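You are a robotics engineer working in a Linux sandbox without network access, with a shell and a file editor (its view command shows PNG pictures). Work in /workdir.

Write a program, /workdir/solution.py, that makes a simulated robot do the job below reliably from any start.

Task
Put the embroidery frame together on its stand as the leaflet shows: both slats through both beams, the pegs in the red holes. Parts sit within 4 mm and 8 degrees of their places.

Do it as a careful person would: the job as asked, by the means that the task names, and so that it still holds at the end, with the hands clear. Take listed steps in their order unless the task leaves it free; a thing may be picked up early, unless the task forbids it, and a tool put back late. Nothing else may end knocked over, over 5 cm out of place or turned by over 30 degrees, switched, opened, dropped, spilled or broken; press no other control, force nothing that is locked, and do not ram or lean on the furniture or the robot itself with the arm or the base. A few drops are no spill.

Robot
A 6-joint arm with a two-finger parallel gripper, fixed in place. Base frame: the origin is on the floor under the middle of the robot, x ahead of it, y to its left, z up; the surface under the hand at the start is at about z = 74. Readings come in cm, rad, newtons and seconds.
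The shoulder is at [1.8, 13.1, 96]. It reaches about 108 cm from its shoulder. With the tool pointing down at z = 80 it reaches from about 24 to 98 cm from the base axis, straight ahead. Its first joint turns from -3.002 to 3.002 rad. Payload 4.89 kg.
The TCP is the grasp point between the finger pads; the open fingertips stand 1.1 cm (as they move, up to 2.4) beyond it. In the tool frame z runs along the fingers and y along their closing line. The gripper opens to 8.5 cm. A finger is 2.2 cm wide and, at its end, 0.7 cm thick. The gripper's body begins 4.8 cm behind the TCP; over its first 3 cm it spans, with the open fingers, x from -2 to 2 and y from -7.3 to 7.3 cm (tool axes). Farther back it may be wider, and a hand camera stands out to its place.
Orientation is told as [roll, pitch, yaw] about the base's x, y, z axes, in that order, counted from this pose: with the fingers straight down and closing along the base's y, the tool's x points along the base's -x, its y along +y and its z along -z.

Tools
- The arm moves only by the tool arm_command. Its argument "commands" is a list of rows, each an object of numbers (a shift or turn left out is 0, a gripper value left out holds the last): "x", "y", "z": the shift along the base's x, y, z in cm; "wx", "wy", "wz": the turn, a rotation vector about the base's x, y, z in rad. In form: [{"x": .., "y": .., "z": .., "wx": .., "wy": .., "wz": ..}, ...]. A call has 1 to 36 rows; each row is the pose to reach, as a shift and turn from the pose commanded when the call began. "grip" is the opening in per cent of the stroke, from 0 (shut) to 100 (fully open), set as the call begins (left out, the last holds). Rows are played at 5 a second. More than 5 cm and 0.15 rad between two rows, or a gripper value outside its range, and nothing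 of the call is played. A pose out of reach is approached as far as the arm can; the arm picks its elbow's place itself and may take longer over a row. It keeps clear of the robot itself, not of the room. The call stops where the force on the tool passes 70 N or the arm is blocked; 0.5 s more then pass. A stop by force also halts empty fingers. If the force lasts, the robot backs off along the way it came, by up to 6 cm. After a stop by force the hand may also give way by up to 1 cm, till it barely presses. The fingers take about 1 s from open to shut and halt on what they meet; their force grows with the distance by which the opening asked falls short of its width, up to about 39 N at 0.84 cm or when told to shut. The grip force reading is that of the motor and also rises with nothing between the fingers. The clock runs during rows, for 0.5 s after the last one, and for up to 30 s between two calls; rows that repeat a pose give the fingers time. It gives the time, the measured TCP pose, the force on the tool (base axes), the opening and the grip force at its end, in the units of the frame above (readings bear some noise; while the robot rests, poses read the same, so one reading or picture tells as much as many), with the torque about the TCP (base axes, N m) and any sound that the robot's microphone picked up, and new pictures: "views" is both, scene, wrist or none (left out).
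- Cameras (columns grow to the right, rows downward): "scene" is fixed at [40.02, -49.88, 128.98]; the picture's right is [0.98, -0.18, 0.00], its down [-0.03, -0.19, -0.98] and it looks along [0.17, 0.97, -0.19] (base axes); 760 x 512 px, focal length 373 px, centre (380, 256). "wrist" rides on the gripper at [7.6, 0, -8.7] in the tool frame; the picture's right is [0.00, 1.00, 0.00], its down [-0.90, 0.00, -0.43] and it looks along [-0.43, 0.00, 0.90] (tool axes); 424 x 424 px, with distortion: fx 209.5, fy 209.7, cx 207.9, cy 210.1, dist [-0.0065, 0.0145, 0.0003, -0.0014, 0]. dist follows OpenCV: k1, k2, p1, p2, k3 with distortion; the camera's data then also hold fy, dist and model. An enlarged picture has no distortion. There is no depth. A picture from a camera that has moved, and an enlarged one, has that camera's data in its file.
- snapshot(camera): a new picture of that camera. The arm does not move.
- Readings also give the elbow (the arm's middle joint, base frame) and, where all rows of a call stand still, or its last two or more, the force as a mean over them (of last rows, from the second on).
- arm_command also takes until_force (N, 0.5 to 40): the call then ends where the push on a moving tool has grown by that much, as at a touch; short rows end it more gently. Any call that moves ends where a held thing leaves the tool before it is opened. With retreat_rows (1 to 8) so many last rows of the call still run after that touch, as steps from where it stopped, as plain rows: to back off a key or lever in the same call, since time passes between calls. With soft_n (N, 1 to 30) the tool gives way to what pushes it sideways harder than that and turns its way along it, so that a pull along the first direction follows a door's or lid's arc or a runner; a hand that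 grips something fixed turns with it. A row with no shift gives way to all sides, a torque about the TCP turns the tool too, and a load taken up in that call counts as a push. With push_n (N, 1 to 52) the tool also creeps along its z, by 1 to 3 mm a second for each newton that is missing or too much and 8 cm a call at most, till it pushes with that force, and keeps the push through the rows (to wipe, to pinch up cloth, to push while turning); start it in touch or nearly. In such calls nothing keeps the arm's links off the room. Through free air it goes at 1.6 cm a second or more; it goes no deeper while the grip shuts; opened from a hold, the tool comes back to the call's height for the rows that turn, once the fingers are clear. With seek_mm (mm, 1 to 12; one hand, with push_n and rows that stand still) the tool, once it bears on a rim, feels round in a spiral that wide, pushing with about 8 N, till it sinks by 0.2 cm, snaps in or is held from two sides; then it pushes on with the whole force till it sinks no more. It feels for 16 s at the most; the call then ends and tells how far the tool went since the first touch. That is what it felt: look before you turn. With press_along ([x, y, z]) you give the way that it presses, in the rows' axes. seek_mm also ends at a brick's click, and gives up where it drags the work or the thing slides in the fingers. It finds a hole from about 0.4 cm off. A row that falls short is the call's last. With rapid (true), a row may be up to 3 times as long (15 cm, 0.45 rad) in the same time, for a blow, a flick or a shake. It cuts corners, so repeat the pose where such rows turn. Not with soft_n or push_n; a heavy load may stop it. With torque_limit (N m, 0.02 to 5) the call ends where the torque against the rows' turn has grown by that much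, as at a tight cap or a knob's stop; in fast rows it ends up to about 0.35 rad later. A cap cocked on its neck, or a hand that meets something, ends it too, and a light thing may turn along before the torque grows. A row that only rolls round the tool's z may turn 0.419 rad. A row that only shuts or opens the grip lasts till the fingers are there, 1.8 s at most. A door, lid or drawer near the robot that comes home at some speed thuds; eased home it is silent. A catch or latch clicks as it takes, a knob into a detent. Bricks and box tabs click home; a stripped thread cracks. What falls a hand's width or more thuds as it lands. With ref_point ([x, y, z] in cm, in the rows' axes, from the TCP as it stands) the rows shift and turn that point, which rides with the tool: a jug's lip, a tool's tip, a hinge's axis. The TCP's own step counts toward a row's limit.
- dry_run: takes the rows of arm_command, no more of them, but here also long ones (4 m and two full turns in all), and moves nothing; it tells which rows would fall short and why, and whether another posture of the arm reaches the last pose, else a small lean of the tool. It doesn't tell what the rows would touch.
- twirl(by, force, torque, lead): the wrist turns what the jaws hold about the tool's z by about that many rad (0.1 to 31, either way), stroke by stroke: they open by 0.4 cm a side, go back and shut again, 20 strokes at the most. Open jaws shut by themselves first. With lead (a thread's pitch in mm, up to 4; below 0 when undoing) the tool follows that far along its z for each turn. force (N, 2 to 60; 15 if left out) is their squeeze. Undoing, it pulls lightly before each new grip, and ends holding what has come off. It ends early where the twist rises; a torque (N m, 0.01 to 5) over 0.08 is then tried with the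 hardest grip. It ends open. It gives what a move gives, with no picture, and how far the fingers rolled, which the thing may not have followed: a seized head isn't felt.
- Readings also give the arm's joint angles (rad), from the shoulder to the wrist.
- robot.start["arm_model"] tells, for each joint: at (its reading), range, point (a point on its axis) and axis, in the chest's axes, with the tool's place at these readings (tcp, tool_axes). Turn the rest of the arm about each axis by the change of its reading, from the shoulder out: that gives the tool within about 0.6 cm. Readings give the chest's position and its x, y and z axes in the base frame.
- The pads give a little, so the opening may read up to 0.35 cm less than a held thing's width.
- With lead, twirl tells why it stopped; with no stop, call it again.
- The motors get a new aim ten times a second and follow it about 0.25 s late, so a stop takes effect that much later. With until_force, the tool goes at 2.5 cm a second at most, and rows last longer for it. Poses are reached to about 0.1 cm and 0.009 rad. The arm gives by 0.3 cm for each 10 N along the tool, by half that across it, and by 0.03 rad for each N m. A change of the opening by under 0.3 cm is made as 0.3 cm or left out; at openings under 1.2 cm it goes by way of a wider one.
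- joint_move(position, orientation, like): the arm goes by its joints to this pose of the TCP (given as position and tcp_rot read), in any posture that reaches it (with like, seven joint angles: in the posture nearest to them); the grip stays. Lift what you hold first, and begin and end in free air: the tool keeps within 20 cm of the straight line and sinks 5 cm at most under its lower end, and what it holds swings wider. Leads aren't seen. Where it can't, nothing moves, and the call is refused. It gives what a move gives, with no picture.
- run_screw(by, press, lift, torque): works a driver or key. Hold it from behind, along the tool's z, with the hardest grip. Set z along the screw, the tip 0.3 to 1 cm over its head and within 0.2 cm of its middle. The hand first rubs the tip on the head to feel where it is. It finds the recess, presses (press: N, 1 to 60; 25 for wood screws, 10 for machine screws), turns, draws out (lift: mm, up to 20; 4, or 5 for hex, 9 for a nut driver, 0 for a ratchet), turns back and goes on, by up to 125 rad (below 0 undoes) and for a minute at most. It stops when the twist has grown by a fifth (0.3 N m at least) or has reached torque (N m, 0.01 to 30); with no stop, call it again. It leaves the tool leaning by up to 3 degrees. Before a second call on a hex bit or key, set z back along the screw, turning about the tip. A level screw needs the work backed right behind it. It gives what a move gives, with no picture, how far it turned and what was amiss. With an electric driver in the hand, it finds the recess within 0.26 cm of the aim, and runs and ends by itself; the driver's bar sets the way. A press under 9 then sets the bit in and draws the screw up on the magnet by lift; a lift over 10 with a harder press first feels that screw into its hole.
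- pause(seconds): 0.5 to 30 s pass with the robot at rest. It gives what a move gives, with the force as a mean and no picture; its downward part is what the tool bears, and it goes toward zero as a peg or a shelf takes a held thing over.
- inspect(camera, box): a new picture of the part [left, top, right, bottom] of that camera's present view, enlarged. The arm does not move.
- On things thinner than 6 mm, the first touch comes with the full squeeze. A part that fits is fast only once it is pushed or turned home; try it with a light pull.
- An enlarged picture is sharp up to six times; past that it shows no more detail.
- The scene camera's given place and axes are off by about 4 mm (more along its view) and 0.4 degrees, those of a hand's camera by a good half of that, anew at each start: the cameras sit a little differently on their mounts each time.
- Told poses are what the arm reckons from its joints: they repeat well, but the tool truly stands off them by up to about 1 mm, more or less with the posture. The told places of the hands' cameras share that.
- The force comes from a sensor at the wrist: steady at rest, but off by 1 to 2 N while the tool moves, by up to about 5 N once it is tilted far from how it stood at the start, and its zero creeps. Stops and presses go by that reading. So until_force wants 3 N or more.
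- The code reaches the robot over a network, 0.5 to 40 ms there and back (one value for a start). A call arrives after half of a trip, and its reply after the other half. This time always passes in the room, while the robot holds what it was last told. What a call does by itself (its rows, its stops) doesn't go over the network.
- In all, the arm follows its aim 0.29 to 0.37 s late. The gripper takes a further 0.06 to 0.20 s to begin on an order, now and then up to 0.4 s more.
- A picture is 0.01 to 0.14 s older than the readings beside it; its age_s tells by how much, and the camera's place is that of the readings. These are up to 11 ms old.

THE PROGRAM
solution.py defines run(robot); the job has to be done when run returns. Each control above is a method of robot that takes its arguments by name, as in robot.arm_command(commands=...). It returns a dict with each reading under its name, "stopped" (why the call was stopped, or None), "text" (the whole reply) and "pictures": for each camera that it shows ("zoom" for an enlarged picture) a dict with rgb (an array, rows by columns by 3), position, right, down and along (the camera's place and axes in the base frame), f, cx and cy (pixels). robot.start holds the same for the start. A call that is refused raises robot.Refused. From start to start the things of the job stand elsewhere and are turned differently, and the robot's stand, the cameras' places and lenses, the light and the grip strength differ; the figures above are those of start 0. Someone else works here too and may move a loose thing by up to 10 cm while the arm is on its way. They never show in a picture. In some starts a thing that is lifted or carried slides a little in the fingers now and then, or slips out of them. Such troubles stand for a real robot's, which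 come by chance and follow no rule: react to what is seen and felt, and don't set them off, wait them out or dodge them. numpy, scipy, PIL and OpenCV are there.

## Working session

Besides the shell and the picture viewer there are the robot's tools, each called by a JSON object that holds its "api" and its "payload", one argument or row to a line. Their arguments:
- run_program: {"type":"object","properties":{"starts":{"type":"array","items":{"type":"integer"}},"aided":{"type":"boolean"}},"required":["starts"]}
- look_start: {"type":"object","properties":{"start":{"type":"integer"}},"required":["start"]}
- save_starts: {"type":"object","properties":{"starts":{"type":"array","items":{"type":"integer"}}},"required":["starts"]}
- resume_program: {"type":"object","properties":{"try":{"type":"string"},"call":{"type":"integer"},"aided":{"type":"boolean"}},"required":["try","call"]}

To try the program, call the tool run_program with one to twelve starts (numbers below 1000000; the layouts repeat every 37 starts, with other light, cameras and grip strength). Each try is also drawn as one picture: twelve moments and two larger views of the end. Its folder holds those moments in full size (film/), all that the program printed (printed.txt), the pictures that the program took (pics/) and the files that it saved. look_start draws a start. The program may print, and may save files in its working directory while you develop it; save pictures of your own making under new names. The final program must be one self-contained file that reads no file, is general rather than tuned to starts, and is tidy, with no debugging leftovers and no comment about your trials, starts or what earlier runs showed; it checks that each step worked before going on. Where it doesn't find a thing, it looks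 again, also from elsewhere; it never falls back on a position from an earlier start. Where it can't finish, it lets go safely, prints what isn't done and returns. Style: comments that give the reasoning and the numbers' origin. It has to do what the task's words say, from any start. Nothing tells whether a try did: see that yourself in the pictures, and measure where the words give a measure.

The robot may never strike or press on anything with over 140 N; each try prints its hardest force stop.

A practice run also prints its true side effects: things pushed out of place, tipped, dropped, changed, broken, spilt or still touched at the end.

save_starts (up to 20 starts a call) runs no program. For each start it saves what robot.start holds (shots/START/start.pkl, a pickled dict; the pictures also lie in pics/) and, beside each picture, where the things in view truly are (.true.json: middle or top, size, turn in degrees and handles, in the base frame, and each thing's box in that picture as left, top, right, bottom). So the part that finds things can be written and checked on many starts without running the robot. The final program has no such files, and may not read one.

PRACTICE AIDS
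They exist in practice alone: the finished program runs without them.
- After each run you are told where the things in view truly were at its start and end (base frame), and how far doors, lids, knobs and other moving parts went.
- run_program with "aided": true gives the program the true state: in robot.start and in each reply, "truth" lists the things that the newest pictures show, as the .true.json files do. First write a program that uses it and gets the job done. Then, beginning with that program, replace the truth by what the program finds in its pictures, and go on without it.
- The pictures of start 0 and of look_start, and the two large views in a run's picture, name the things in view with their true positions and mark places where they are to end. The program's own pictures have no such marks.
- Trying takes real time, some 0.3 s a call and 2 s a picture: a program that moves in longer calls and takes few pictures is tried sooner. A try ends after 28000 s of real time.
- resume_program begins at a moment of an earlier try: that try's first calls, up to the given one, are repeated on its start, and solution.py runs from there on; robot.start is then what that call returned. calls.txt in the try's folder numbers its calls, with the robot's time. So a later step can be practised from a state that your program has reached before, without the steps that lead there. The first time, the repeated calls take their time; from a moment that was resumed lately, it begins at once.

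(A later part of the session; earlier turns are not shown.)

```bash
cd /workdir && cat src/60_plans.py
```

```text
# ----------------------------------------------------------------------------
# Choosing how to take a part
# ----------------------------------------------------------------------------

SLAT_START = 25.8       # a slat this far out of its place has its tip just before the first beam
SLAT_REAR = -12.4       # fingers that hold a slat here are still outside the frame when it is home
SNUG = 0.12             # the least room that the fingers are given
DETOUR = 4.4            # what it costs to lay a part by and take it anew


class Hold:
    """A way to hold a part that lies along x, with the tool's pose in the part's axes.

    The pads sit at along and aside, with their lowest corner at depth. The fingers lean
    forward by pitch and sideways by roll, and come askew by skew (degrees; 90 is end to end).
    """

    def __init__(self, shape, cost, along, depth, pitch, roll=0, skew=0, aside=0.0):
        self.cost, self.along = cost, along
        self.width = np.ptp(shape.bounds[:, int(abs(skew) != 90)])
        pitch, roll, skew, askew = np.radians([pitch, roll, skew, (skew + 45) % 90 - 45])
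        fingers, forward = np.sin(pitch) * EX - np.cos(pitch) * UP, np.cos(pitch) * EX + np.sin(pitch) * UP
        # The last 2.2 cm of a pad are a square; this is its middle.
        middle = (depth + 1.1 * (np.cos(pitch) + abs(np.sin(pitch)))) * UP
        tool = pose(middle - (fingertip(self.width) - 1.1) * fingers,
                    np.c_[forward, np.cross(fingers, forward), fingers])
        self.tool = pose((along, aside, 0), rot(roll * EX) @ rot(skew * UP)) @ tool
        self.span = self.width / np.cos(askew) + 2.2 * abs(np.tan(askew))


def by_cost(holds):
    return sorted(holds, key=lambda hold: hold.cost)


# Holds that will do for fitting. A beam is taken near its middle. A slat is taken at its
# rear end; if that would start out of reach, farther forward, and the grip is shifted
# on the way. A peg is taken by its head with the fingers leaning toward the pin, so
# that they still point downward once it is stood up.
FITTING_HOLDS = {
    BEAM: by_cost(Hold(BEAM, abs(along) / 4 + abs(pitch) / 20 + 2 * (depth > 0), along, depth, pitch)
                  for along in (0, -3, 3, -6, 6) for depth in (-0.25, 0.55) for pitch in (0, 15, -15, 30)),
    SLAT: by_cost(Hold(SLAT, abs(pitch) / 10 + 4 * (depth + 0.9) + (along > SLAT_REAR), along, depth, pitch)
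                  for along in (SLAT_REAR, -6) for depth in (-0.9, -0.6, -0.28) for pitch in (0, 10, -10, 20, -20, -28)),
    PEG: by_cost(Hold(PEG, abs(pitch - 50) / 10 + 3 * (along < -2), along, -0.56, pitch)
                 for along in (-2.0, -2.4) for pitch in (50, 43, 57, 36)),
}

# Holds that only serve to bring a part to where it can be taken properly.
FETCHING_HOLDS = {
    shape: by_cost(Hold(shape, abs(along - centre) / 5 + abs(pitch) / 25 + abs(roll) / 10 + abs(skew) % 180 / 10 + k,
                        along, depth, pitch, roll, skew)
                   for along in alongs for k, depth in enumerate(depths) for pitch in (0, 20, -20, 40, -40)
                   for roll in rolls for skew in skews)
    for shape, centre, alongs, depths, rolls, skews in (
        (BEAM, 0, (0, -5, 5, -9, 9), (-0.25, 0.55), (0, 10, -10, 20, -20), (0,)),
        (SLAT, 0, (0, -5, 5, -12.4, 12.4), (-0.9, -0.5, -0.28), (0, 10, -10, 20, -20, 28, -28), (0,)),
        (PEG, -1.5, (-1.5, -0.5, -2.5), (-0.56, -0.3, -0.12), (0, 7, -7, 14, -14), (0, 25, -25)),
        (TOPPLED_BEAM, 0, (0, -5, 5), (0.55,), (0, 10, -10, 20, -20), (0, 180)),
        (SLAT_ON_EDGE, 0, (0, -5, 5, -9, 9), (0.0,), (0, 10, -10, 20, -20), (0, 180)))}

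# A peg that has rolled up against something leaves no room at its side, but at its ends.
FETCHING_HOLDS[PEG] = by_cost(FETCHING_HOLDS[PEG] + [
    Hold(PEG, 3 + abs(aside) + abs(pitch) / 25, (PEG_PIN - PEG_HEAD) / 2, -0.5, pitch, 0, skew, aside)
    for aside in (0, 0.7, -0.7) for pitch in (0, 20, -20, 40, -40) for skew in (90, -90)])


def lying_frames(part):
    """The poses of a part that look alike and that a hold may be counted from."""
    if part.shape is PEG and abs(part.axis[2]) > 0.8:
        return [nudged(part.pose, (0, 0, 0, turn, 0, 0)) for turn in np.radians(np.arange(0, 360, 30))]
    if part.shape is PEG:
        side = unit(np.cross(UP, part.axis))
        return [pose(part.position, np.c_[part.axis, side, np.cross(part.axis, side)])]
    return [part.pose] + [reversed_ends(part.pose)] * (part.shape not in RIGHTED)


def goal_frames(shape, goal, side):
    """The poses that fill a place. The hand comes to a peg's hole from inside the frame."""
    if shape is PEG:
        return [nudged(goal, (0, 0, 0, np.pi * (side > 0) + turn, 0, 0))
                for turn in np.radians([0, 15, -15, 28, -28, 40, -40])]
    return [goal, reversed_ends(goal)]


Plan = collections.namedtuple("Plan", "cost frame hold gap goal")


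@contextlib.contextmanager
def supposed(part, place):
    """Reckon for a while as if a part lay elsewhere."""
    here, part.pose = part.pose, place
    try:
        yield
    finally:
        part.pose = here


def cost_of(plan):
    return plan.cost if plan else np.inf


def crowding(room):
    """What it costs to work with little room."""
    return 4 * max(0.75 - room, 0) if room > SNUG else np.inf


def straining(tool):
    """What it costs to work near the end of the arm's reach."""
    return 0.3 * max(4 - Posture(tool).spare, 0)


def ways_to_take(bench, part, hold):
    """(cost, frame, opening) for each way round that a hold can be had."""
    for frame in lying_frames(part):
        tool, best = frame @ hold.tool, (-np.inf, None)
        if Posture(tool).spare < 0.5:
            continue
        for play in (0.8, 0.5, 0.25):
            gap = hold.span + 2 * play
            if best[0] < play:
                best = max(best, (min(play, bench.room_down(tool, bulk(gap), [part])), gap))
        # On the way up the fingers are shut, and may not catch under anything either.
        if best[0] > SNUG and bench.room_down(tool, bulk(hold.span), [part]) >= 0:
            yield crowding(best[0]) + straining(tool) + 2 * bench.failures_at(tool), frame, best[1]


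def cost_to_leave(bench, part, hold, goal, run_up=0.0):
    """What it costs to bring a held part to its goal, lengthwise for the last run_up, and let go."""
    hand, start = bulk(hold.span + 1.0), shifted(goal @ hold.tool, -run_up * goal[:3, 0])
    tool = shifted(goal @ hold.tool, (SLAT_REAR - hold.along) * bool(run_up) * goal[:3, 0])
    room = bench.room_down(tool, hand, [part])
    if run_up and room > SNUG:
        room = min(room, *(bench.room(step, hand, [part]) for step in straight(start, tool, 3.0)))
    if run_up == SLAT_START and room > SNUG:
        room = min(room, bench.room_down(start, bulk(hold.span, SLAT, inverse(hold.tool)), [part]))
    return crowding(room) + max(straining(tool), straining(start))


def plan_fitting(bench, part, goals):
    """The best way to take a part and fit it, or None."""
    best, threaded = None, bench.slot_of(part)
    if part.shape in RIGHTED or bench.is_covered(part):
        return None
    for hold in FITTING_HOLDS[part.shape]:
        if hold.cost >= cost_of(best):
            break
        ways = sorted(ways_to_take(bench, part, hold), key=lambda way: way[0])
        for (cost, frame, gap), goal in itertools.product(ways if threaded else ways[:1], goals):
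            run_up = SLAT_START * (part.shape is SLAT)
            if threaded and frame[:3, 0] @ goal[:3, 0] < 0:
                continue
            if threaded and run_up:     # it can only slide on from where it is
                run_up = (goal[:3, 3] - frame[:3, 3]) @ goal[:3, 0]
                if run_up < hold.along - SLAT_REAR - 1:
                    continue
            cost += hold.cost + cost_to_leave(bench, part, hold, goal, run_up)
            if cost < cost_of(best):
                best = Plan(cost, frame, hold, gap, goal)
    return best


def least_cost(bench, part, goals):
    """What fitting would cost if the part lay as handily as can be."""
    least = np.inf
    for hold, goal in itertools.product(FITTING_HOLDS[part.kind], goals):
        if hold.cost < least:
            least = min(least, hold.cost + cost_to_leave(bench, part, hold, goal, SLAT_START * (part.kind is SLAT)))
    return least


def plan_fetching(bench, part, goals=(), limit=np.inf):
    """A way to lay a part by, where fitting it then costs less than the limit; or None."""
    ways = []
    if bench.slot_of(part) or bench.is_covered(part):
        return None
    for hold in FETCHING_HOLDS[part.shape]:
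        if len(ways) >= 4 and hold.cost >= ways[3].cost:
            break
        ways += [Plan(hold.cost + cost, frame, hold, gap, None) for cost, frame, gap in ways_to_take(bench, part, hold)]
        ways.sort(key=lambda way: way.cost)
    for spot in itertools.islice(bench.free_spots(part), 300 * bool(ways)):
        way = next((way for way in ways[:4] if cost_to_leave(bench, part, way.hold, spot) < 1), None)
        with supposed(part, spot):
            if way and (not goals or part.shape in RIGHTED or cost_of(plan_fitting(bench, part, goals)) < limit):
                return way._replace(goal=spot)
    return None


def ways_to_push(bench, part, way, length):
    """(opening, start, end) of the tool for pushing a part straight along, low down, with the fingertips."""
    body = apply(part.pose, part.shape.filling)
    target = np.r_[body.mean(0)[:2], body[:, 2].min() + 0.25]
    for lean, quarters in itertools.product((0, 0.5, -0.5, 0.85, 1.05), range(4)):
        # Leaning far, the lower finger of an open hand is a blade that reaches under the frame.
        gap = FULL_GAP if lean > 0.6 and quarters % 2 else 0.0
        rotation = rot(bearing(way) * UP) @ rot(-lean * EY) @ rot(quarters * np.pi / 2 * UP) @ DOWN
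        hand = bulk(gap)
        points = hand[:, :3] @ rotation.T
        touch = pose(target - points[points[:, 2] < points[:, 2].min() + 0.1].mean(0), rotation)
        while part.gap_to(apply(touch, hand[:, :3])).min() < 0.1:
            touch = shifted(touch, -0.2 * way)
        end = shifted(touch, length * way)
        for start in (shifted(touch, -back * way) for back in (0.5, 2, 4, 7)):
            if bench.room_along([end] + straight(end, start, 0.8), hand, [part], SNUG) < 0:
                break
            if bench.room_down(start, hand, (), SNUG) > 0 and not bench.failures_at(start):
                yield gap, start, end


def plan_shoving(bench, part):
    """For a part that the fingers cannot get round: a push that frees it, or at least shifts it; or None."""
    body, best = apply(part.pose, part.shape.filling) + 0.2 * UP, None
    turns = np.linspace(0, 2 * np.pi, 8 if part.shape is PEG else 4, endpoint=False)
    for length, turn in itertools.product((1.2, 2.2, 3.5, 6, 10), [] if bench.slot_of(part) else turns):
        way = heading(bearing(part.axis) + turn)
        swept = (body + np.linspace(0.5, length, 8)[:, None, None] * way).reshape(-1, 3)
        if bench.gaps(swept, [part]).min() > -0.1 and depth_in(bench.table, swept[-len(body):]).min() > 3:
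            push = next(ways_to_push(bench, part, way, length), None)
            best = push or best
            with supposed(part, shifted(part.pose, (length - 0.7) * way)):
                if push and not bench.is_covered(part) and any(
                        any(ways_to_take(bench, part, hold)) for hold in FETCHING_HOLDS[part.shape][:60]):
                    return push
    return best
```

```bash
cd /workdir && cat src/70_job.py
```

```text
# ----------------------------------------------------------------------------
# The job
# ----------------------------------------------------------------------------

FIRM = 8.0          # N; more than any part weighs or rubs, for moves on which nothing should be met
MAX_TROUBLES = 25

# How far a held part may have slid. A peg's distance from the camera is hard to judge,
# for its round sides gleam, so that is left as the table gave it.
IN_HAND = {BEAM: (1.0, 0.3, 0.5, 0.03, 0.1, 0.03), SLAT: (1.0, 0.3, 0.5, 0.05, 0.1, 0.03),
           PEG: (0.5, 0.2, 1e-3, 1e-4, 1e-4, 0.1)}


def viewpoints(target, away, spin, slant):
    """Poses from which the camera looks at a point: from above at a slant, then more and more outward."""
    upright_camera = rot(np.arccos(CAMERA[2, 2]) * EY) @ DOWN
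    for turn, tilt in itertools.product((0, 0.8, -0.8), (0, 0.2, 0.4, 0.6, 0.8, 1.0)):
        rotation = (rot(slant) @ rot(bearing(target - SHOULDER) * UP) @ rot(-tilt * EY)
                    @ rot(wrapped(spin + turn) * UP) @ upright_camera)
        yield pose(target - rotation @ (CAMERA[:3, 3] + away * CAMERA[:3, 2]), rotation)


class Job:
    def __init__(self, robot):
        self.arm, self.bench = Arm(robot), Bench()
        self.home = round_base(self.arm.pose)[1]    # the bearing at which the table lies
        self.calibrated = False
        self.troubles = 0

    # ---- moving about ----

    def load(self):
        arm = self.arm
        return bulk(arm.gap, arm.held.shape, arm.in_hand) if arm.held else bulk(FULL_GAP)

    def rise(self):
        if not self.arm.feel(above(self.arm.aim, self.load()), force=FIRM):
            raise Trouble("the hand caught on something on its way up")

    def travel(self, goal):
        """Rise, and swing over to above the goal; an empty hand opens on the way."""
        self.rise()
        path = self.bench.route(self.arm.aim, above(goal, self.load()), self.load())
        if path is None:
            raise Trouble("there is no free way")
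        if not self.arm.follow(path, gap=None if self.arm.held else FULL_GAP):
            raise Trouble("the arm was stopped on its way")

    def bring(self, place, pace=GUARDED, force=TOUCH):
        """Move the held part straight to a pose; True if nothing was met."""
        return self.arm.feel(place @ inverse(self.arm.in_hand), pace, force)

    # ---- looking ----

    def viewpoint(self, target, away, spin=0.0, slant=np.zeros(3)):
        """A free pose to look from, or None; the slant (a rotation vector) is lessened where room is short."""
        return next((tool for share in (1.0, 0.5, 0.0) for tool in viewpoints(target, away, spin, share * slant)
                     if self.bench.room(tool, self.load()) > 2 and lowest(tool, self.load()) > HEADROOM), None)

    def look(self, target, away, radius, *how):
        """A picture of a ball round the target."""
        tool = self.viewpoint(target, away, *how)
        if tool is None:
            raise Trouble("there is no room to look from")
        self.travel(tool)
        return self.arm.picture(self.bench.things, target, radius)

    def scan(self, *how, least=LIKELY):
        """Look, and bring the bench up to date with what shows."""
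        view = self.look(*how)
        self.bench.map_table([view])
        self.bench.note_parts(view, least)
        self.bench.note_strays(view)
        return view

    def survey(self):
        """Sweep the camera over the table, to either side for as long as the table goes on."""
        arm, views = self.arm, []
        # From here the picture spans the table from 35 cm out to beyond reach. Each
        # further survey stands a little elsewhere, to see behind what hid something.
        radius, height, lean = ((55, 115, -0.08), (66, 111, 0.12), (48, 108, -0.2))[self.troubles % 3]
        for way in (1, -1):
            for step in range(way < 0, 8):
                angle = self.home + 0.33 * (way * step + (0, 0.3, -0.3, 0.5)[self.troubles % 4])
                if step:
                    ahead = [on_table(r, angle + way * a) for r in range(50, 100, 4) for a in np.linspace(-0.04, 0.2, 5)]
                    if max((view.label_at(view.project(ahead)) == GREEN).mean() for view in views) < 0.1:
                        break
                lookout = np.array([radius, angle, height, 0, lean, 0])
                if self.bench.fence is not None:
                    self.travel(from_base(*lookout))
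                elif not arm.follow(swing(round_base(arm.aim), lookout), gap=FULL_GAP):
                    raise Trouble("the arm was stopped on its way")
                views.append(arm.picture([]))
        self.bench.study(views)
        if not self.calibrated:
            self.calibrate()
            self.bench.loose = []
            self.bench.study(views)
        if self.bench.stand is None:
            raise Trouble("the stand is not to be seen")

    def calibrate(self):
        """Views of one bar from all sides and from near and far tell how the camera truly sits."""
        bars = [part for part in self.bench.loose if part.shape is not PEG and part.slack is RESTING]
        if not bars:
            raise Trouble("no beam or slat is to be seen")
        bar = min(bars, key=lambda part: abs(np.hypot(*(part.position - SHOULDER)[:2]) - 60))
        views = [self.look(bar.position, away, 19, spin)
                 for away, spin in ((42, -2.5), (26, -1.3), (34, 0), (26, 1.3), (42, 2.5))]
        fit([bar], views, RESTING, ROUGHLY + (0.1, 0.1), self.arm.lens)
        if min(fit([bar], [view], (1e-3,) * 6, (0.1,)) for view in views) < SURE:
            self.arm.lens.seat = CAMERA
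            raise Trouble(f"the views of the {bar.shape.name} do not agree")
        self.calibrated = True

    def look_closely(self, part):
        """The part as near views show it, with what lies around it; None if it is not there."""
        bench, (away, radius) = self.bench, (26, 14) if part.shape is PEG else (30, 20)
        for spin in (0, 1.3):
            view = self.scan(part.position, away, radius, spin)
            near = [other for other in bench.loose if other.kind is part.kind and distance(other.pose, part.pose) < 4]
            if not near:
                return None
            part, views = min(near, key=lambda other: distance(other.pose, part.pose)), [view]
            part.share = fit([part], views, part.slack)
            if part.share < 0.9 or part.slack is ANYHOW or part.shape in RIGHTED or self.troubles > 2:
                # How high it lies, how it leans and where its strip is shows only from its two sides.
                along = heading(bearing(part.axis) + spin * (part.shape is PEG))
                views += [self.look(part.position, away, radius, spin, k * along) for k in (0.65, -0.65)]
                part.share = fit([part], views, part.slack, ROUGHLY[1:] + (0.1,))
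                if part.shape is PEG and part.share < 0.8:
                    find_peg_anyhow(part, views)
                if part.shape is TOPPLED_BEAM and blue_on_side(views, part, -1) > blue_on_side(views, part, 1):
                    part.pose = reversed_ends(part.pose)
            if part.share > SURE:
                part.slack = RESTING if part.slack is ANYHOW else part.slack
                return part
        bench.loose.remove(part)
        return None

    def seek(self, kind, likely):
        """While a part is missing, look from nearer: at a likely place, into the frame, all over the table."""
        bench, stand, turn = self.bench, self.bench.stand, 0.3 * (self.troubles % 3 - 1)
        spots = [on_table(radius, angle) for radius in (55, 80) for angle in np.arange(-np.pi, np.pi, 0.3) + turn / 3]
        spots = sorted((spot for spot in spots if depth_in(bench.table, spot[None])[0] > -5),
                       key=lambda spot: np.linalg.norm(spot - likely))
        sights = [(spot, turn) for spot in [likely * (1, 1, 0) + TABLE_Z * UP] + spots]
        sights[1:1] = [(stand.position + 2 * UP, 0, 0.75 * heading(bearing(stand.axis) + turn + side * np.pi / 2))
                       for side in range(4)]
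        for target, *how in sights:
            if bench.is_missing(kind) and self.viewpoint(target, 33, *how) is not None:
                # Anything red of about a peg's size is worth a closer look now.
                self.scan(target, 33, 24, *how, least=0.15 if kind is PEG else LIKELY)
                for part in list(bench.loose):
                    if part.kind is kind and part.share < SURE and part in bench.loose:
                        self.look_closely(part)

    def check_frame(self):
        """Measure the stand and what is in it, from above and at a slant; again if anything seems amiss."""
        bench, views = self.bench, []
        middle = bench.stand.position + CRADLE_FLOOR * UP
        for spin, slant in ((0, 0), (1.3, 0.45), (-1.3, -0.45)):
            views.append(self.look(middle, 36, 20, spin, slant * heading(bearing(bench.stand.axis) + 0.5)))
            if fit([bench.stand], views, RESTING, ROUGHLY) < LIKELY:
                raise Trouble("the stand is not where it was")
            if len(views) > 1 and not (amiss := bench.review(views)):
                return
        for place, part in amiss.items():
            del bench.fitted[place]
            if part.share > LIKELY:
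                bench.loose.append(part)
        raise Trouble(f"a {part.shape.name} does not sit in its place")

    def measure(self, part, slack):
        """Correct the pose of the part before or in the fingers."""
        things = self.bench.things + [part] * (part is self.arm.held)
        view = self.arm.picture(things, *((part.position, 4.0) if part.shape is PEG else ()))
        # Of a bar that was shifted lengthwise, half of the outline still matches.
        least = SURE if part.shape in (BEAM, SLAT) else LIKELY
        if all(fit([part], [view], freedom, ROUGHLY[1:] + (0.1,)) < least for freedom in (slack, ANYHOW)):
            raise Trouble(f"the {part.shape.name} is not where it was")
        return view

    def gauge(self):
        """Measure how the held part sits in the fingers by now, and see that the stand is still below."""
        arm = self.arm
        view = self.measure(arm.held, IN_HAND[arm.held.shape])
        arm.in_hand = inverse(arm.pose) @ arm.held.pose
        labels = view.label_at(view.project(apply(self.bench.stand.pose, STAND.filling)))
        if (labels == GREEN).sum() > 0.15 * (labels != HAND).sum() + 100:
            raise Trouble("the stand is not where it was")

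    # ---- taking and leaving ----

    def close_on(self, part, hold):
        arm = self.arm
        arm.set_gap(0)
        if abs(arm.gap - hold.width) > 0.4:
            raise Trouble(f"the fingers did not close on the {part.shape.name}")
        arm.held, arm.in_hand = part, inverse(arm.pose) @ part.pose

    def take(self, part, plan):
        arm = self.arm
        part.pose = plan.frame
        self.travel(part.pose @ plan.hold.tool)
        self.measure(part, part.slack)
        tool = part.pose @ plan.hold.tool
        if distance(part.pose, plan.frame) > 0.8:
            raise Trouble(f"the {part.shape.name} has moved")
        self.bench.misses.append(tool)      # till it has worked
        # A touch within the last 3 mm is the fingertips meeting what the part lies on.
        if not arm.feel(tool, gap=plan.gap):
            if distance(arm.pose, tool) > 0.3:
                raise Trouble(f"the fingers met something above the {part.shape.name}")
            arm.feel(shifted(arm.aim, 0.12 * UP), force=FIRM)
        self.measure(part, part.slack)
        if distance(part.pose @ plan.hold.tool, arm.pose) > 0.6:
            raise Trouble(f"the {part.shape.name} has moved")
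        self.close_on(part, plan.hold)
        self.bench.misses.pop()
        self.bench.loose.remove(part)

    def release(self):
        part, self.arm.held = self.arm.held, None
        self.arm.set_gap(self.arm.gap + 1.0)
        return part

    def lay_by(self, spot):
        """Set the held part down on a free spot."""
        self.travel(spot @ inverse(self.arm.in_hand))
        if self.bring(shifted(spot, 0.8 * UP)):
            self.bring(shifted(spot, -0.3 * UP), CREEP)
        part = self.release()
        if part.shape in RIGHTED:       # it tips over as the lower finger is drawn from under it
            self.arm.feel(nudged(self.arm.aim, (0, 0, -3.5, 0, 0, 0)), force=FIRM)
            self.scan(spot[:3, 3], 34, 24)
        else:
            part.pose, part.slack, part.sharpness = spot, RESTING, 0.0
            self.bench.loose.append(part)

    def let_go(self):
        """Leave the hand empty and above everything, whatever it was doing."""
        arm, bench = self.arm, self.bench
        if arm.held and bench.slot_of(arm.held):
            # A slat stays in the beams if they bear its middle; otherwise it is drawn out.
            out = (bench.goal(bench.slot_of(arm.held))[:3, 3] - arm.held.position) @ arm.held.axis
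            if out < CRADLE_Y or not self.bring(shifted(arm.held.pose, (out - SLAT_START) * arm.held.axis), force=FIRM):
                bench.loose.append(self.release())
        if arm.held:
            self.rise()
            for spot in bench.free_spots(arm.held):
                if bench.room_down(spot @ inverse(arm.in_hand), bulk(arm.gap + 1.0)) > 0.5:
                    self.lay_by(spot)
                    break
        if arm.held:
            arm.feel(shifted(arm.aim, (TABLE_Z - lowest(arm.aim, self.load())) * UP))
            self.release()
        elif lowest(arm.aim, bulk(arm.gap)) < HEADROOM - 0.5:
            arm.set_gap(max(arm.gap, arm.opening))
        self.rise()

    # ---- fitting ----

    def lay_beam(self, plan, _):
        """A cradle is only 2 mm longer than the beam: one end goes in first and feels for its wall."""
        arm, goal, tilt = self.arm, plan.goal, np.radians(3)
        along, across = goal[:3, 0], goal[:3, 1]
        low_edge = BEAM_HALF * (1, 0, -1)
        if self.bench.slot_of(arm.held):    # with slats through it, it is raised no more than it has to be
            hover = CRADLE_WALL + 0.4
        else:
            hover = 3.5
            self.travel(goal @ inverse(arm.in_hand))
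        for aside in (0, 0.15, -0.15, 0.3, -0.3):
            self.bring(shifted(goal, hover * UP), force=FIRM)
            self.gauge()
            tilted = shifted(swung(goal, apply(goal, low_edge), tilt * across),
                             0.6 * UP - 0.35 * along + aside * across)
            if self.bring(shifted(tilted, 1.0 * UP)) and self.bring(tilted, CREEP):
                arm.feel(shifted(arm.aim, 0.9 * along), CREEP)
                arm.feel(swung(arm.aim, apply(arm.held.pose, low_edge), -tilt * across), CREEP)
                if self.bring(shifted(arm.held.pose, (goal[2, 3] - 0.7 - arm.held.position[2]) * UP), CREEP):
                    break       # there is nothing under it
                # With an end on a wall it would be higher; from a wall's chamfer it slides in.
                if arm.held.position[2] < goal[2, 3] + 0.45:
                    return
            arm.feel(shifted(arm.aim, 1.5 * UP), force=FIRM)
        raise Trouble("the beam does not go into its cradle")

    def enter_slot(self, before):
        """Push the slat's tip into the slot that lies just ahead of this pose."""
        arm, along, tip = self.arm, before[:3, 0], SLAT_HALF[0] * EX
        pivot = apply(before, tip - 2 * CRADLE_Y * EX)      # where the other beam may hold it
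        # If it is blocked, the tip is tried a little higher, lower, and to either side.
        for up, aside in ((0, 0), (0.3, 0), (-0.3, 0), (0, 0.35), (0, -0.35), (0.6, 0), (-0.6, 0)):
            aim = swung(before, pivot, (aside * UP - up * before[:3, 1]) / (2 * CRADLE_Y))
            self.bring(aim, force=FIRM)
            # The arm's angles are good to 0.005 rad, which is over 1 mm at the tip.
            trim = apply(aim, tip) - apply(arm.held.pose, tip)
            if np.linalg.norm(trim) < 0.4:
                aim = shifted(aim, trim)
                self.bring(aim, force=FIRM)
            went_on = self.bring(shifted(aim, 2.5 * along), 2 * CREEP, 1.5 * TOUCH)
            self.gauge()
            if went_on and self.bench.slot_of(arm.held):
                return
            arm.feel(shifted(arm.aim, ((before[:3, 3] - arm.held.position) @ along - 0.1) * along), force=FIRM)
        raise Trouble("the slat does not go into its slot")

    def thread_slat(self, plan, _):
        """Push the slat through one beam and the other, till it stands out evenly."""
        arm, goal, along = self.arm, plan.goal, plan.goal[:3, 0]

        def still_out():
            return (goal[:3, 3] - arm.held.position) @ along

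        if not self.bench.slot_of(arm.held):
            start = shifted(goal, -SLAT_START * along)
            self.travel(start @ inverse(arm.in_hand))
            self.gauge()
            if not self.bring(start):
                raise Trouble("something lies in the slat's way")
            self.gauge()
        for mouth in (SLAT_START, SLAT_START - 2 * CRADLE_Y):
            if still_out() > mouth - 2.5:
                self.enter_slot(shifted(goal, -mouth * along))
        if plan.hold.along > SLAT_REAR:     # both beams bear it by now
            slat = self.release()
            if not arm.feel(shifted(arm.aim, (SLAT_REAR - plan.hold.along) * along)):
                raise Trouble("the fingers caught on the slat")
            self.close_on(slat, plan.hold)
        if not self.bring(goal, force=FIRM):
            raise Trouble("the slat sticks in the beams")
        self.gauge()
        self.bring(shifted(arm.held.pose, still_out() * along), CREEP, FIRM)

    def pin_to_hole(self, slat, side):
        """With the pin's tip resting on the slat, one picture tells how far off the hole is."""
        peg, hole, seen = self.arm.held, (side * RING_X, 0, SLAT_HALF[2]), Thing(SLAT, slat.pose)
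        view = self.arm.picture([thing for thing in self.bench.things if thing is not slat] + [peg], peg.position, 4.0)
        if fit([seen], [view], (1.0, 1.0, 1e-3, 1e-4, 1e-4, 1e-4)) < LIKELY:
            return np.zeros(3)
        points = [apply(seen.pose, hole), apply(peg.pose, PEG_PIN * EX)]
        return np.subtract(*view.on_plane(view.project(points), points[0][2]))

    def set_peg(self, plan, place):
        """Lower the pin into its hole; the height at which it is stopped tells what it met."""
        arm, goal, (_, end, side) = self.arm, plan.goal, place
        slat = self.bench.fitted[SLAT, end, 0]
        inward = -side * slat.axis
        self.travel(goal @ inverse(arm.in_hand))
        if not self.bring(shifted(goal, (PEG_PIN + 0.9) * UP)):
            raise Trouble("something stands over the red hole")
        aim = goal
        for attempt in range(8):
            self.gauge()
            self.bring(shifted(aim, (PEG_PIN + 0.5) * UP), force=FIRM)
            # A firm push lets the pin's chamfer slide into a hole that it only half meets.
            if self.bring(shifted(aim, -0.8 * UP), CREEP, FIRM):
                break       # there is nothing under it
            # The head passes the beam by half a millimetre. If it lands on it, the pin is
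            # 4 mm deep in the hole already and can draw the slat inward. That height is
            # too near to that of a pin on the slat to tell them apart, so both are drawn.
            for _ in range(3):
                if 0.4 < arm.held.position[2] - goal[2, 3] < PEG_PIN + 0.3:
                    arm.feel(shifted(arm.aim, 0.12 * inward + 0.05 * UP), CREEP)
                    arm.feel(shifted(arm.aim, (goal[2, 3] - 0.3 - arm.held.position[2]) * UP), CREEP)
            if arm.held.position[2] - goal[2, 3] < 0.4:
                return
            miss = self.pin_to_hole(slat, side)
            if arm.held.position[2] - goal[2, 3] > PEG_PIN + 0.6 or np.linalg.norm(miss) > 1.5:
                break
            if np.linalg.norm(miss) < 0.1 or attempt > 3:
                miss = miss + 0.15 * heading(2.4 * attempt)
            aim = pose(arm.held.position + miss + (goal[2, 3] - arm.held.position[2]) * UP, goal[:3, :3])
            arm.feel(shifted(arm.aim, (goal[2, 3] + PEG_PIN + 0.9 - arm.held.position[2]) * UP), force=FIRM)
        raise Trouble("the peg does not go into its hole")

    def fetch(self, part, goals=(), limit=np.inf):
        """Lay a part by, if there is a way to; tells whether there was."""
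        plan = plan_fetching(self.bench, part, goals, limit)
        if plan:
            self.take(part, plan)
            self.lay_by(plan.goal)
        return plan is not None

    def shove(self, part):
        """Push a part out of a tight spot, if there is a way to; tells whether there was."""
        arm, plan = self.arm, plan_shoving(self.bench, part)
        if plan:
            gap, start, end = plan
            self.travel(start)
            self.bench.misses.append(start)
            self.bench.loose.remove(part)
            if arm.feel(start, gap=gap):
                arm.feel(end, 2 * CREEP, FIRM)
                arm.feel(start, force=FIRM)
            self.scan(part.position + (end - start)[:3, 3] / 2, 30, 24)
        return plan is not None

    def advance(self, place):
        """Fit the handiest part into a place, or do one thing that has to come before that."""
        bench, (shape, _, side) = self.bench, place
        goals = goal_frames(shape, bench.goal(place), side)

        def effort(part):
            return (bench.slot_of(part) != place, part.share < SURE, len(list(bench.hindrances(part, place))),
                    cost_of(plan_fitting(bench, part, goals)))

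        if not any(part.kind is shape for part in bench.loose):
            self.seek(shape, bench.stand.position)
        for part in sorted((part for part in bench.loose if part.kind is shape), key=effort):
            for other in list(bench.hindrances(part, place)):
                other = self.look_closely(other)
                if other is None or other in bench.hindrances(part, place) and self.fetch(other):
                    return
            part = self.look_closely(part)
            if part is None:
                return
            if bench.slot_of(part) not in (None, place):
                continue
            plan, limit = plan_fitting(bench, part, goals), least_cost(bench, part, goals) + DETOUR
            if cost_of(plan) > limit and self.fetch(part, goals, limit - 1):
                return
            if plan:
                self.take(part, plan)
                {BEAM: self.lay_beam, SLAT: self.thread_slat, PEG: self.set_peg}[shape](plan, place)
                bench.fitted[place] = self.release()
                self.check_frame()
                return
            if self.fetch(part, goals) or self.shove(part):
                return
        raise Trouble(f"no {shape.name} is to be had")

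    def carry_on(self):
        """Take up the job from what is seen now."""
        self.let_go()
        self.survey()
        self.check_frame()
        dropped, self.arm.dropped = self.arm.dropped, None
        if dropped:     # unseen, it might lie in the way
            self.seek(dropped.kind, dropped.position)
        for place in PLACES:
            for _ in range(8):
                if place not in self.bench.fitted:
                    self.advance(place)
            if place not in self.bench.fitted:
                raise Trouble(f"no {place[0].name} could be brought to hand")


def run(robot):
    job = Job(robot)
    while job.troubles < MAX_TROUBLES:
        try:
            job.carry_on()
            break
        except Exception as trouble:    # a refused call or an unreadable picture as well
            print(f"Looking again, for {trouble}.")
            job.troubles += 1
    try:
        job.let_go()
    except Exception as trouble:
        print(f"The hand could not be drawn back: {trouble}.")
    missing = [place[0].name for place in PLACES if place not in job.bench.fitted]
    print(f"Not done; still to be fitted: {', '.join(missing)}." if missing else "The frame is put together.")
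```

```bash
cd /workdir && cat src/30_vision.py
```

```text
# ----------------------------------------------------------------------------
# Seeing
# ----------------------------------------------------------------------------

def log_chroma(rgb):
    logs = np.log(cv2.GaussianBlur(rgb.astype(np.float32), (0, 0), 0.8) + 6)
    return logs[..., [0, 2]] - logs[..., [1]]


def classify(rgb, balance):
    """Each pixel's material, by its hue around grey, which shade hardly changes."""
    grey, table = balance
    chroma = log_chroma(rgb) - grey
    hue = np.degrees(np.arctan2(chroma[..., 1], chroma[..., 0]))
    strength = np.linalg.norm(chroma, axis=2)
    light = cv2.GaussianBlur(rgb[..., 1], (0, 0), 0.8) / table
    labels = np.full(hue.shape, OTHER, np.uint8)
    labels[(strength < 0.13) & (light > 1.25)] = WHITE
    labels[(hue < -112) & (strength > 0.09)] = GREEN
    labels[(hue > -92) & (hue < -54) & (strength > 0.17)] = WOOD
    labels[(hue >= -54) & (hue < -18) & (strength > 0.1)] = BROWN
    labels[(hue >= -54) & (hue < -40) & (strength > 0.17) & (light > 1.15)] = WOOD
    labels[(hue > -22) & (hue < 16) & (strength > 0.5)] = RED
    labels[(hue > -34) & (hue < 0) & (strength > 0.7)] = RED    # lit by the wood beside it
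    labels[(hue > 105) & (hue < 165) & (strength > 0.22)] = BLUE
    return labels


class Lens:
    """A camera's true seat and white balance, shared by all its pictures."""

    def __init__(self, seat):
        self.seat = seat
        self.balance, self.evidence = (np.zeros(2), 100.0), 0

    def weigh(self, rgb):
        """Take grey and the brightness from the green table top, till enough of it was seen."""
        chroma = log_chroma(rgb)
        green = (chroma[..., 0] < -0.1) & (chroma[..., 1] < -0.02) & (rgb[..., 1] > 35)
        if green.mean() > self.evidence and self.evidence < 0.25:
            # In any light, grey lies this far from the table's green.
            self.balance = np.median(chroma[green], axis=0) + (0.23, 0.14), np.median(rgb[green][:, 1])
            self.evidence = green.mean()


class View:
    """A picture without distortion, and the pose of what carried the camera."""

    def __init__(self, picture, lens, carrier, gap, things):
        self.lens, self.carrier = lens, carrier
        self.things = things        # whatever may hide something in it
        self.rgb = np.asarray(picture["rgb"], np.float32)
        self.f, self.centre = picture["f"], np.array([picture["cx"], picture["cy"]])
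        self.size = np.array(self.rgb.shape[1::-1])
        self.labels = classify(self.rgb, lens.balance)
        for piece in hand_pieces(gap):
            uv = self.pixels(apply(inverse(lens.seat), piece))
            outline = cv2.convexHull(np.clip(uv, -2e4, 2e4).astype(np.int32))
            cv2.fillConvexPoly(self.labels, outline, HAND)
            cv2.polylines(self.labels, [outline], True, HAND, int(0.02 * self.f))

    @property
    def camera(self):
        return self.carrier @ self.lens.seat

    @property
    def eye(self):
        return self.camera[:3, 3]

    def pixels(self, local):
        return self.centre + self.f * local[..., :2] / np.maximum(local[..., 2:], 0.5)

    def project(self, points):
        return self.pixels(apply(inverse(self.camera), points))

    def rays(self, uv):
        uv = np.atleast_2d(uv)
        return np.c_[(uv - self.centre) / self.f, np.ones(len(uv))] @ self.camera[:3, :3].T

    def on_plane(self, uv, z):
        """Where the rays of these pixels meet the level z."""
        eye, rays = self.eye, self.rays(uv)
        return eye + rays * ((z - eye[2]) / np.minimum(rays[:, 2], -1e-3))[:, None]

    def label_at(self, uv):
        """What lies outside the picture counts as hidden by the hand."""
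        ij = np.rint(uv).astype(int)
        inside = ((ij >= 0) & (ij < self.size)).all(-1)
        ij = np.clip(ij, 0, self.size - 1)
        return np.where(inside, self.labels[ij[..., 1], ij[..., 0]], HAND)


def within(outline, uv, margin=0.0):
    """Which pixels lie inside a convex outline, or less than margin outside it."""
    sides = np.roll(outline, -1, axis=0) - outline
    normals = sides[:, ::-1] * (1, -1) / (np.linalg.norm(sides, axis=1)[:, None] + 1e-9)
    return (uv @ normals.T - (outline * normals).sum(1)).max(1) < margin


def outlines(view, thing):
    """Each patch of a thing that may show, with its outline's corners in own axes and in pixels."""
    to_camera = inverse(view.camera) @ thing.pose
    from_above = inverse(to_camera)[2, 3] > thing.shape.bounds[1, 2]
    for patch in thing.shape.patches:
        points = patch.points[apply(to_camera, patch.points)[:, 2] > 1.0]
        if len(points) > 2 and (from_above or not patch.painted):
            uv = view.pixels(apply(to_camera, points))
            order = cv2.convexHull(uv.astype(np.float32), returnPoints=False)[:, 0]
            if len(order) > 2:
                yield patch, points[order], uv[order]


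def outline_samples(view, thing):
    """Points on a thing's visible outlines: (own coordinates, pixel, normal, rounding, colour)."""
    to_camera = inverse(view.camera) @ thing.pose
    others = [other for other in view.things if other is not thing]
    patches = list(outlines(view, thing))
    # No edge shows against the same colour: other patches of the thing, or a slat's rings.
    alike = patches + [outline for other in others if thing.shape is PEG and other.shape is SLAT
                       for outline in outlines(view, other)]
    samples = []
    for patch, points, uv in patches:
        sides = np.roll(uv, -1, axis=0) - uv
        lengths = np.linalg.norm(sides, axis=1) + 1e-9
        ends = np.cumsum(lengths)
        along = np.arange(0.5, ends[-1], np.clip(ends[-1] / 60, 2.0, 6.0))
        side = np.searchsorted(ends, along)
        share = (1 - (ends[side] - along) / lengths[side])[:, None]
        # Even steps in the picture are even steps of 1 / depth.
        nearness = 1 / apply(to_camera, points)[:, 2:]
        a, b = (1 - share) * nearness[side], share * np.roll(nearness, -1, axis=0)[side]
        own = (a * points[side] + b * np.roll(points, -1, axis=0)[side]) / (a + b)
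        normal = (sides[:, ::-1] * (1, -1) / lengths[:, None])[side]
        rounding = patch.rounding * view.f * (a + b)[:, 0]
        at = uv[side] + share * sides[side] + normal * rounding[:, None]
        keep = np.all([view.label_at(at + k * normal) != HAND for k in (-4, 4)], axis=0)
        for other, _, other_uv in alike:
            if other is not patch and other.colour == patch.colour:
                margin = 3 if other.painted else other.rounding * view.f * nearness.mean()
                keep &= ~within(other_uv, at + 2 * normal, margin)
        inside, outside = (view.eye + view.rays(at + k * normal) / (a + b) for k in (-3, 3))
        for other in others:
            entry = other.entry(view.eye, outside)
            keep &= np.minimum(entry, other.entry(view.eye, inside)) > 0.99
            keep &= np.isinf(entry) | (other.shape.colour != patch.colour)
        # Seen at a glancing angle, the flat end of a peg's head mirrors what is behind it.
        if thing.shape is PEG and 0 < -unit(inverse(to_camera)[:3, 3] + PEG_HEAD * EX)[0] < 0.5:
            keep &= own[:, 0] > 0.1 - PEG_HEAD
        samples.append((own[keep], at[keep], normal[keep], rounding[keep], np.full(keep.sum(), patch.colour)))
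    return [np.concatenate(column) for column in zip(*samples)]


def find_edges(view, at, normal, colour, reach):
    """For each outline sample, how many pixels out its colour truly ends; NaN if nowhere near."""
    half = int(np.ceil(reach)) + 6
    steps = np.arange(-half, half + 1)
    labels = view.label_at(at[:, None] + steps[:, None] * normal[:, None])
    # At a glancing angle the brown varnish mirrors the table and turns the hue of wood.
    alike = (labels == colour[:, None]) | ((labels == WOOD) & (colour[:, None] == BROWN))
    own, foreign = np.cumsum(alike, axis=1), np.cumsum(~alike & (labels != HAND), axis=1)
    # Three pixels of the colour on the inner side, three of another on the outer.
    k = np.arange(4, len(steps) - 4)
    quality = own[:, k] - own[:, k - 3] + foreign[:, k + 3] - foreign[:, k]
    best = np.argmax(quality - 1.5 * np.abs(steps[k]) / half, axis=1)
    found = quality[np.arange(len(at)), best] >= 5
    rough = steps[k][best] + 0.5
    # The steepest change from the inner to the outer colour places the edge within a pixel.
    fine = np.arange(-5, 5.01, 0.5)
    tangent = normal[:, ::-1] * (1, -1)
    line = at[:, None] + (rough[:, None] + fine)[..., None] * normal[:, None]
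    profile = sum(cv2.remap(view.rgb, (line + s * tangent[:, None]).astype(np.float32), None,
                            cv2.INTER_LINEAR, borderMode=cv2.BORDER_REPLICATE) for s in (-1, 0, 1))
    change = profile[:, -6:-2].mean(1) - profile[:, 2:6].mean(1)
    slope = gaussian_filter1d(np.einsum("nsc,nc->ns", profile, change), 1.4, axis=1, order=1)
    peak = 5 + np.argmax(slope[:, 5:-5], axis=1)
    before, top, after = (slope[np.arange(len(at)), peak + s] for s in (-1, 0, 1))
    found &= (top >= before) & (top >= after)
    offset = rough + fine[peak] + 0.25 * (before - after) / np.minimum(before - 2 * top + after, -1e-9)
    return np.where(found & (np.abs(offset) < reach + 1), offset, np.nan)


class Edges:
    """The edges of one thing found in one view, and how they change with its pose."""

    def __init__(self, view, thing, reach):
        self.view, self.thing = view, thing
        self.own, self.kinds, self.found = np.zeros((0, 3)), np.zeros(0, int), np.zeros(0, bool)
        self.scale = view.f / np.linalg.norm(thing.position - view.eye)  # pixels a cm
        samples = outline_samples(view, thing)
        if samples and len(samples[0]):
            own, at, normal, rounding, colour = samples
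            self.scale = view.f / np.median(apply(inverse(view.camera) @ thing.pose, own)[:, 2])
            offset = find_edges(view, at, normal, colour, max(reach * self.scale, 1.5))
            self.found = ok = ~np.isnan(offset)
            self.own, self.normal = own[ok], normal[ok]
            self.seen = ((at * normal).sum(1) + offset - rounding)[ok]
            # Ends are short but tell as much as sides do, so they are kept apart.
            along = view.project(apply(thing.pose, own + 0.1 * EX)) - view.project(apply(thing.pose, own))
            is_end = np.abs((along * normal).sum(1)) > 0.6 * np.linalg.norm(along, axis=1)
            self.kinds = 2 * colour + is_end

    def matches(self):
        """For each outline sample, whether the picture has an edge right there."""
        close = self.found.copy()
        if close.any():
            close[self.found] = np.abs(self.misfit()[0]) < max(0.06 * self.scale, 1.2)
        return close

    def misfit(self):
        """Pixels off, and their change with a nudge of the thing and of the camera."""
        to_camera = inverse(self.view.camera) @ self.thing.pose
        local = apply(to_camera, self.own)
        off = (self.view.pixels(local) * self.normal).sum(1) - self.seen
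        pull = np.c_[self.normal, -(self.normal * local[:, :2]).sum(1) / local[:, 2]]
        pull *= self.view.f / local[:, 2:]
        own_pull = pull @ to_camera[:3, :3]
        return off, np.c_[own_pull, np.cross(self.own, own_pull)], -np.c_[pull, np.cross(local, pull)]


def fit(things, views, slack, reaches=(0.6, 0.3, 0.15, 0.1), lens=None):
    """Move things till their outlines match the views; gives the share of outline that does.

    slack tells how far each of a thing's six freedoms is expected to be off, and the
    reaches how far (cm) an edge is looked for in each round. With a lens, that
    camera's seat is adjusted as well.
    """
    starts = [thing.pose for thing in things] + ([CAMERA] if lens else [])
    # The hand's camera is said to be off by some 2.5 mm and 0.25 degrees.
    stiffness = 1 / np.r_[np.tile(slack, len(things)), [0.25] * 3 + [0.004] * 3 if lens else []] ** 2
    for reach in reaches:
        edges = [(k, Edges(view, thing, reach)) for k, thing in enumerate(things) for view in views]
        for _ in range(4):
            now = [thing.pose for thing in things] + ([lens.seat] if lens else [])
            moved = [inverse(a) @ b for a, b in zip(starts, now)]
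            normal = np.diag(stiffness)
            right = -stiffness * np.concatenate([np.r_[m[:3, 3], rotvec(m)] for m in moved])
            for k, found in edges:
                if len(found.own):
                    off, by_thing, by_camera = found.misfit()
                    rows = np.zeros((len(off), len(stiffness)))
                    rows[:, 6 * k:6 * k + 6] = by_thing
                    if lens:
                        rows[:, -6:] = by_camera
                    # Neighbouring samples err alike, so each counts as good to a pixel only.
                    weights = 1 / (1 + (off / max(0.25 * reach * found.scale, 0.5)) ** 2)
                    normal += rows.T @ (rows * weights[:, None])
                    right -= rows.T @ (weights * off)
            step = np.linalg.solve(normal, right).reshape(-1, 6)
            for thing, change in zip(things, step):
                thing.pose = nudged(thing.pose, change)
            if lens:
                lens.seat = nudged(lens.seat, step[-1])
    kinds = np.concatenate([found.kinds for _, found in edges])
    matches = np.concatenate([found.matches() for _, found in edges])
    groups = [matches[kinds == kind] for kind in set(kinds)]
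    weights = [min(len(group), 8) for group in groups]
    return sum(w * group.mean() for w, group in zip(weights, groups)) / max(sum(weights), 12)
```

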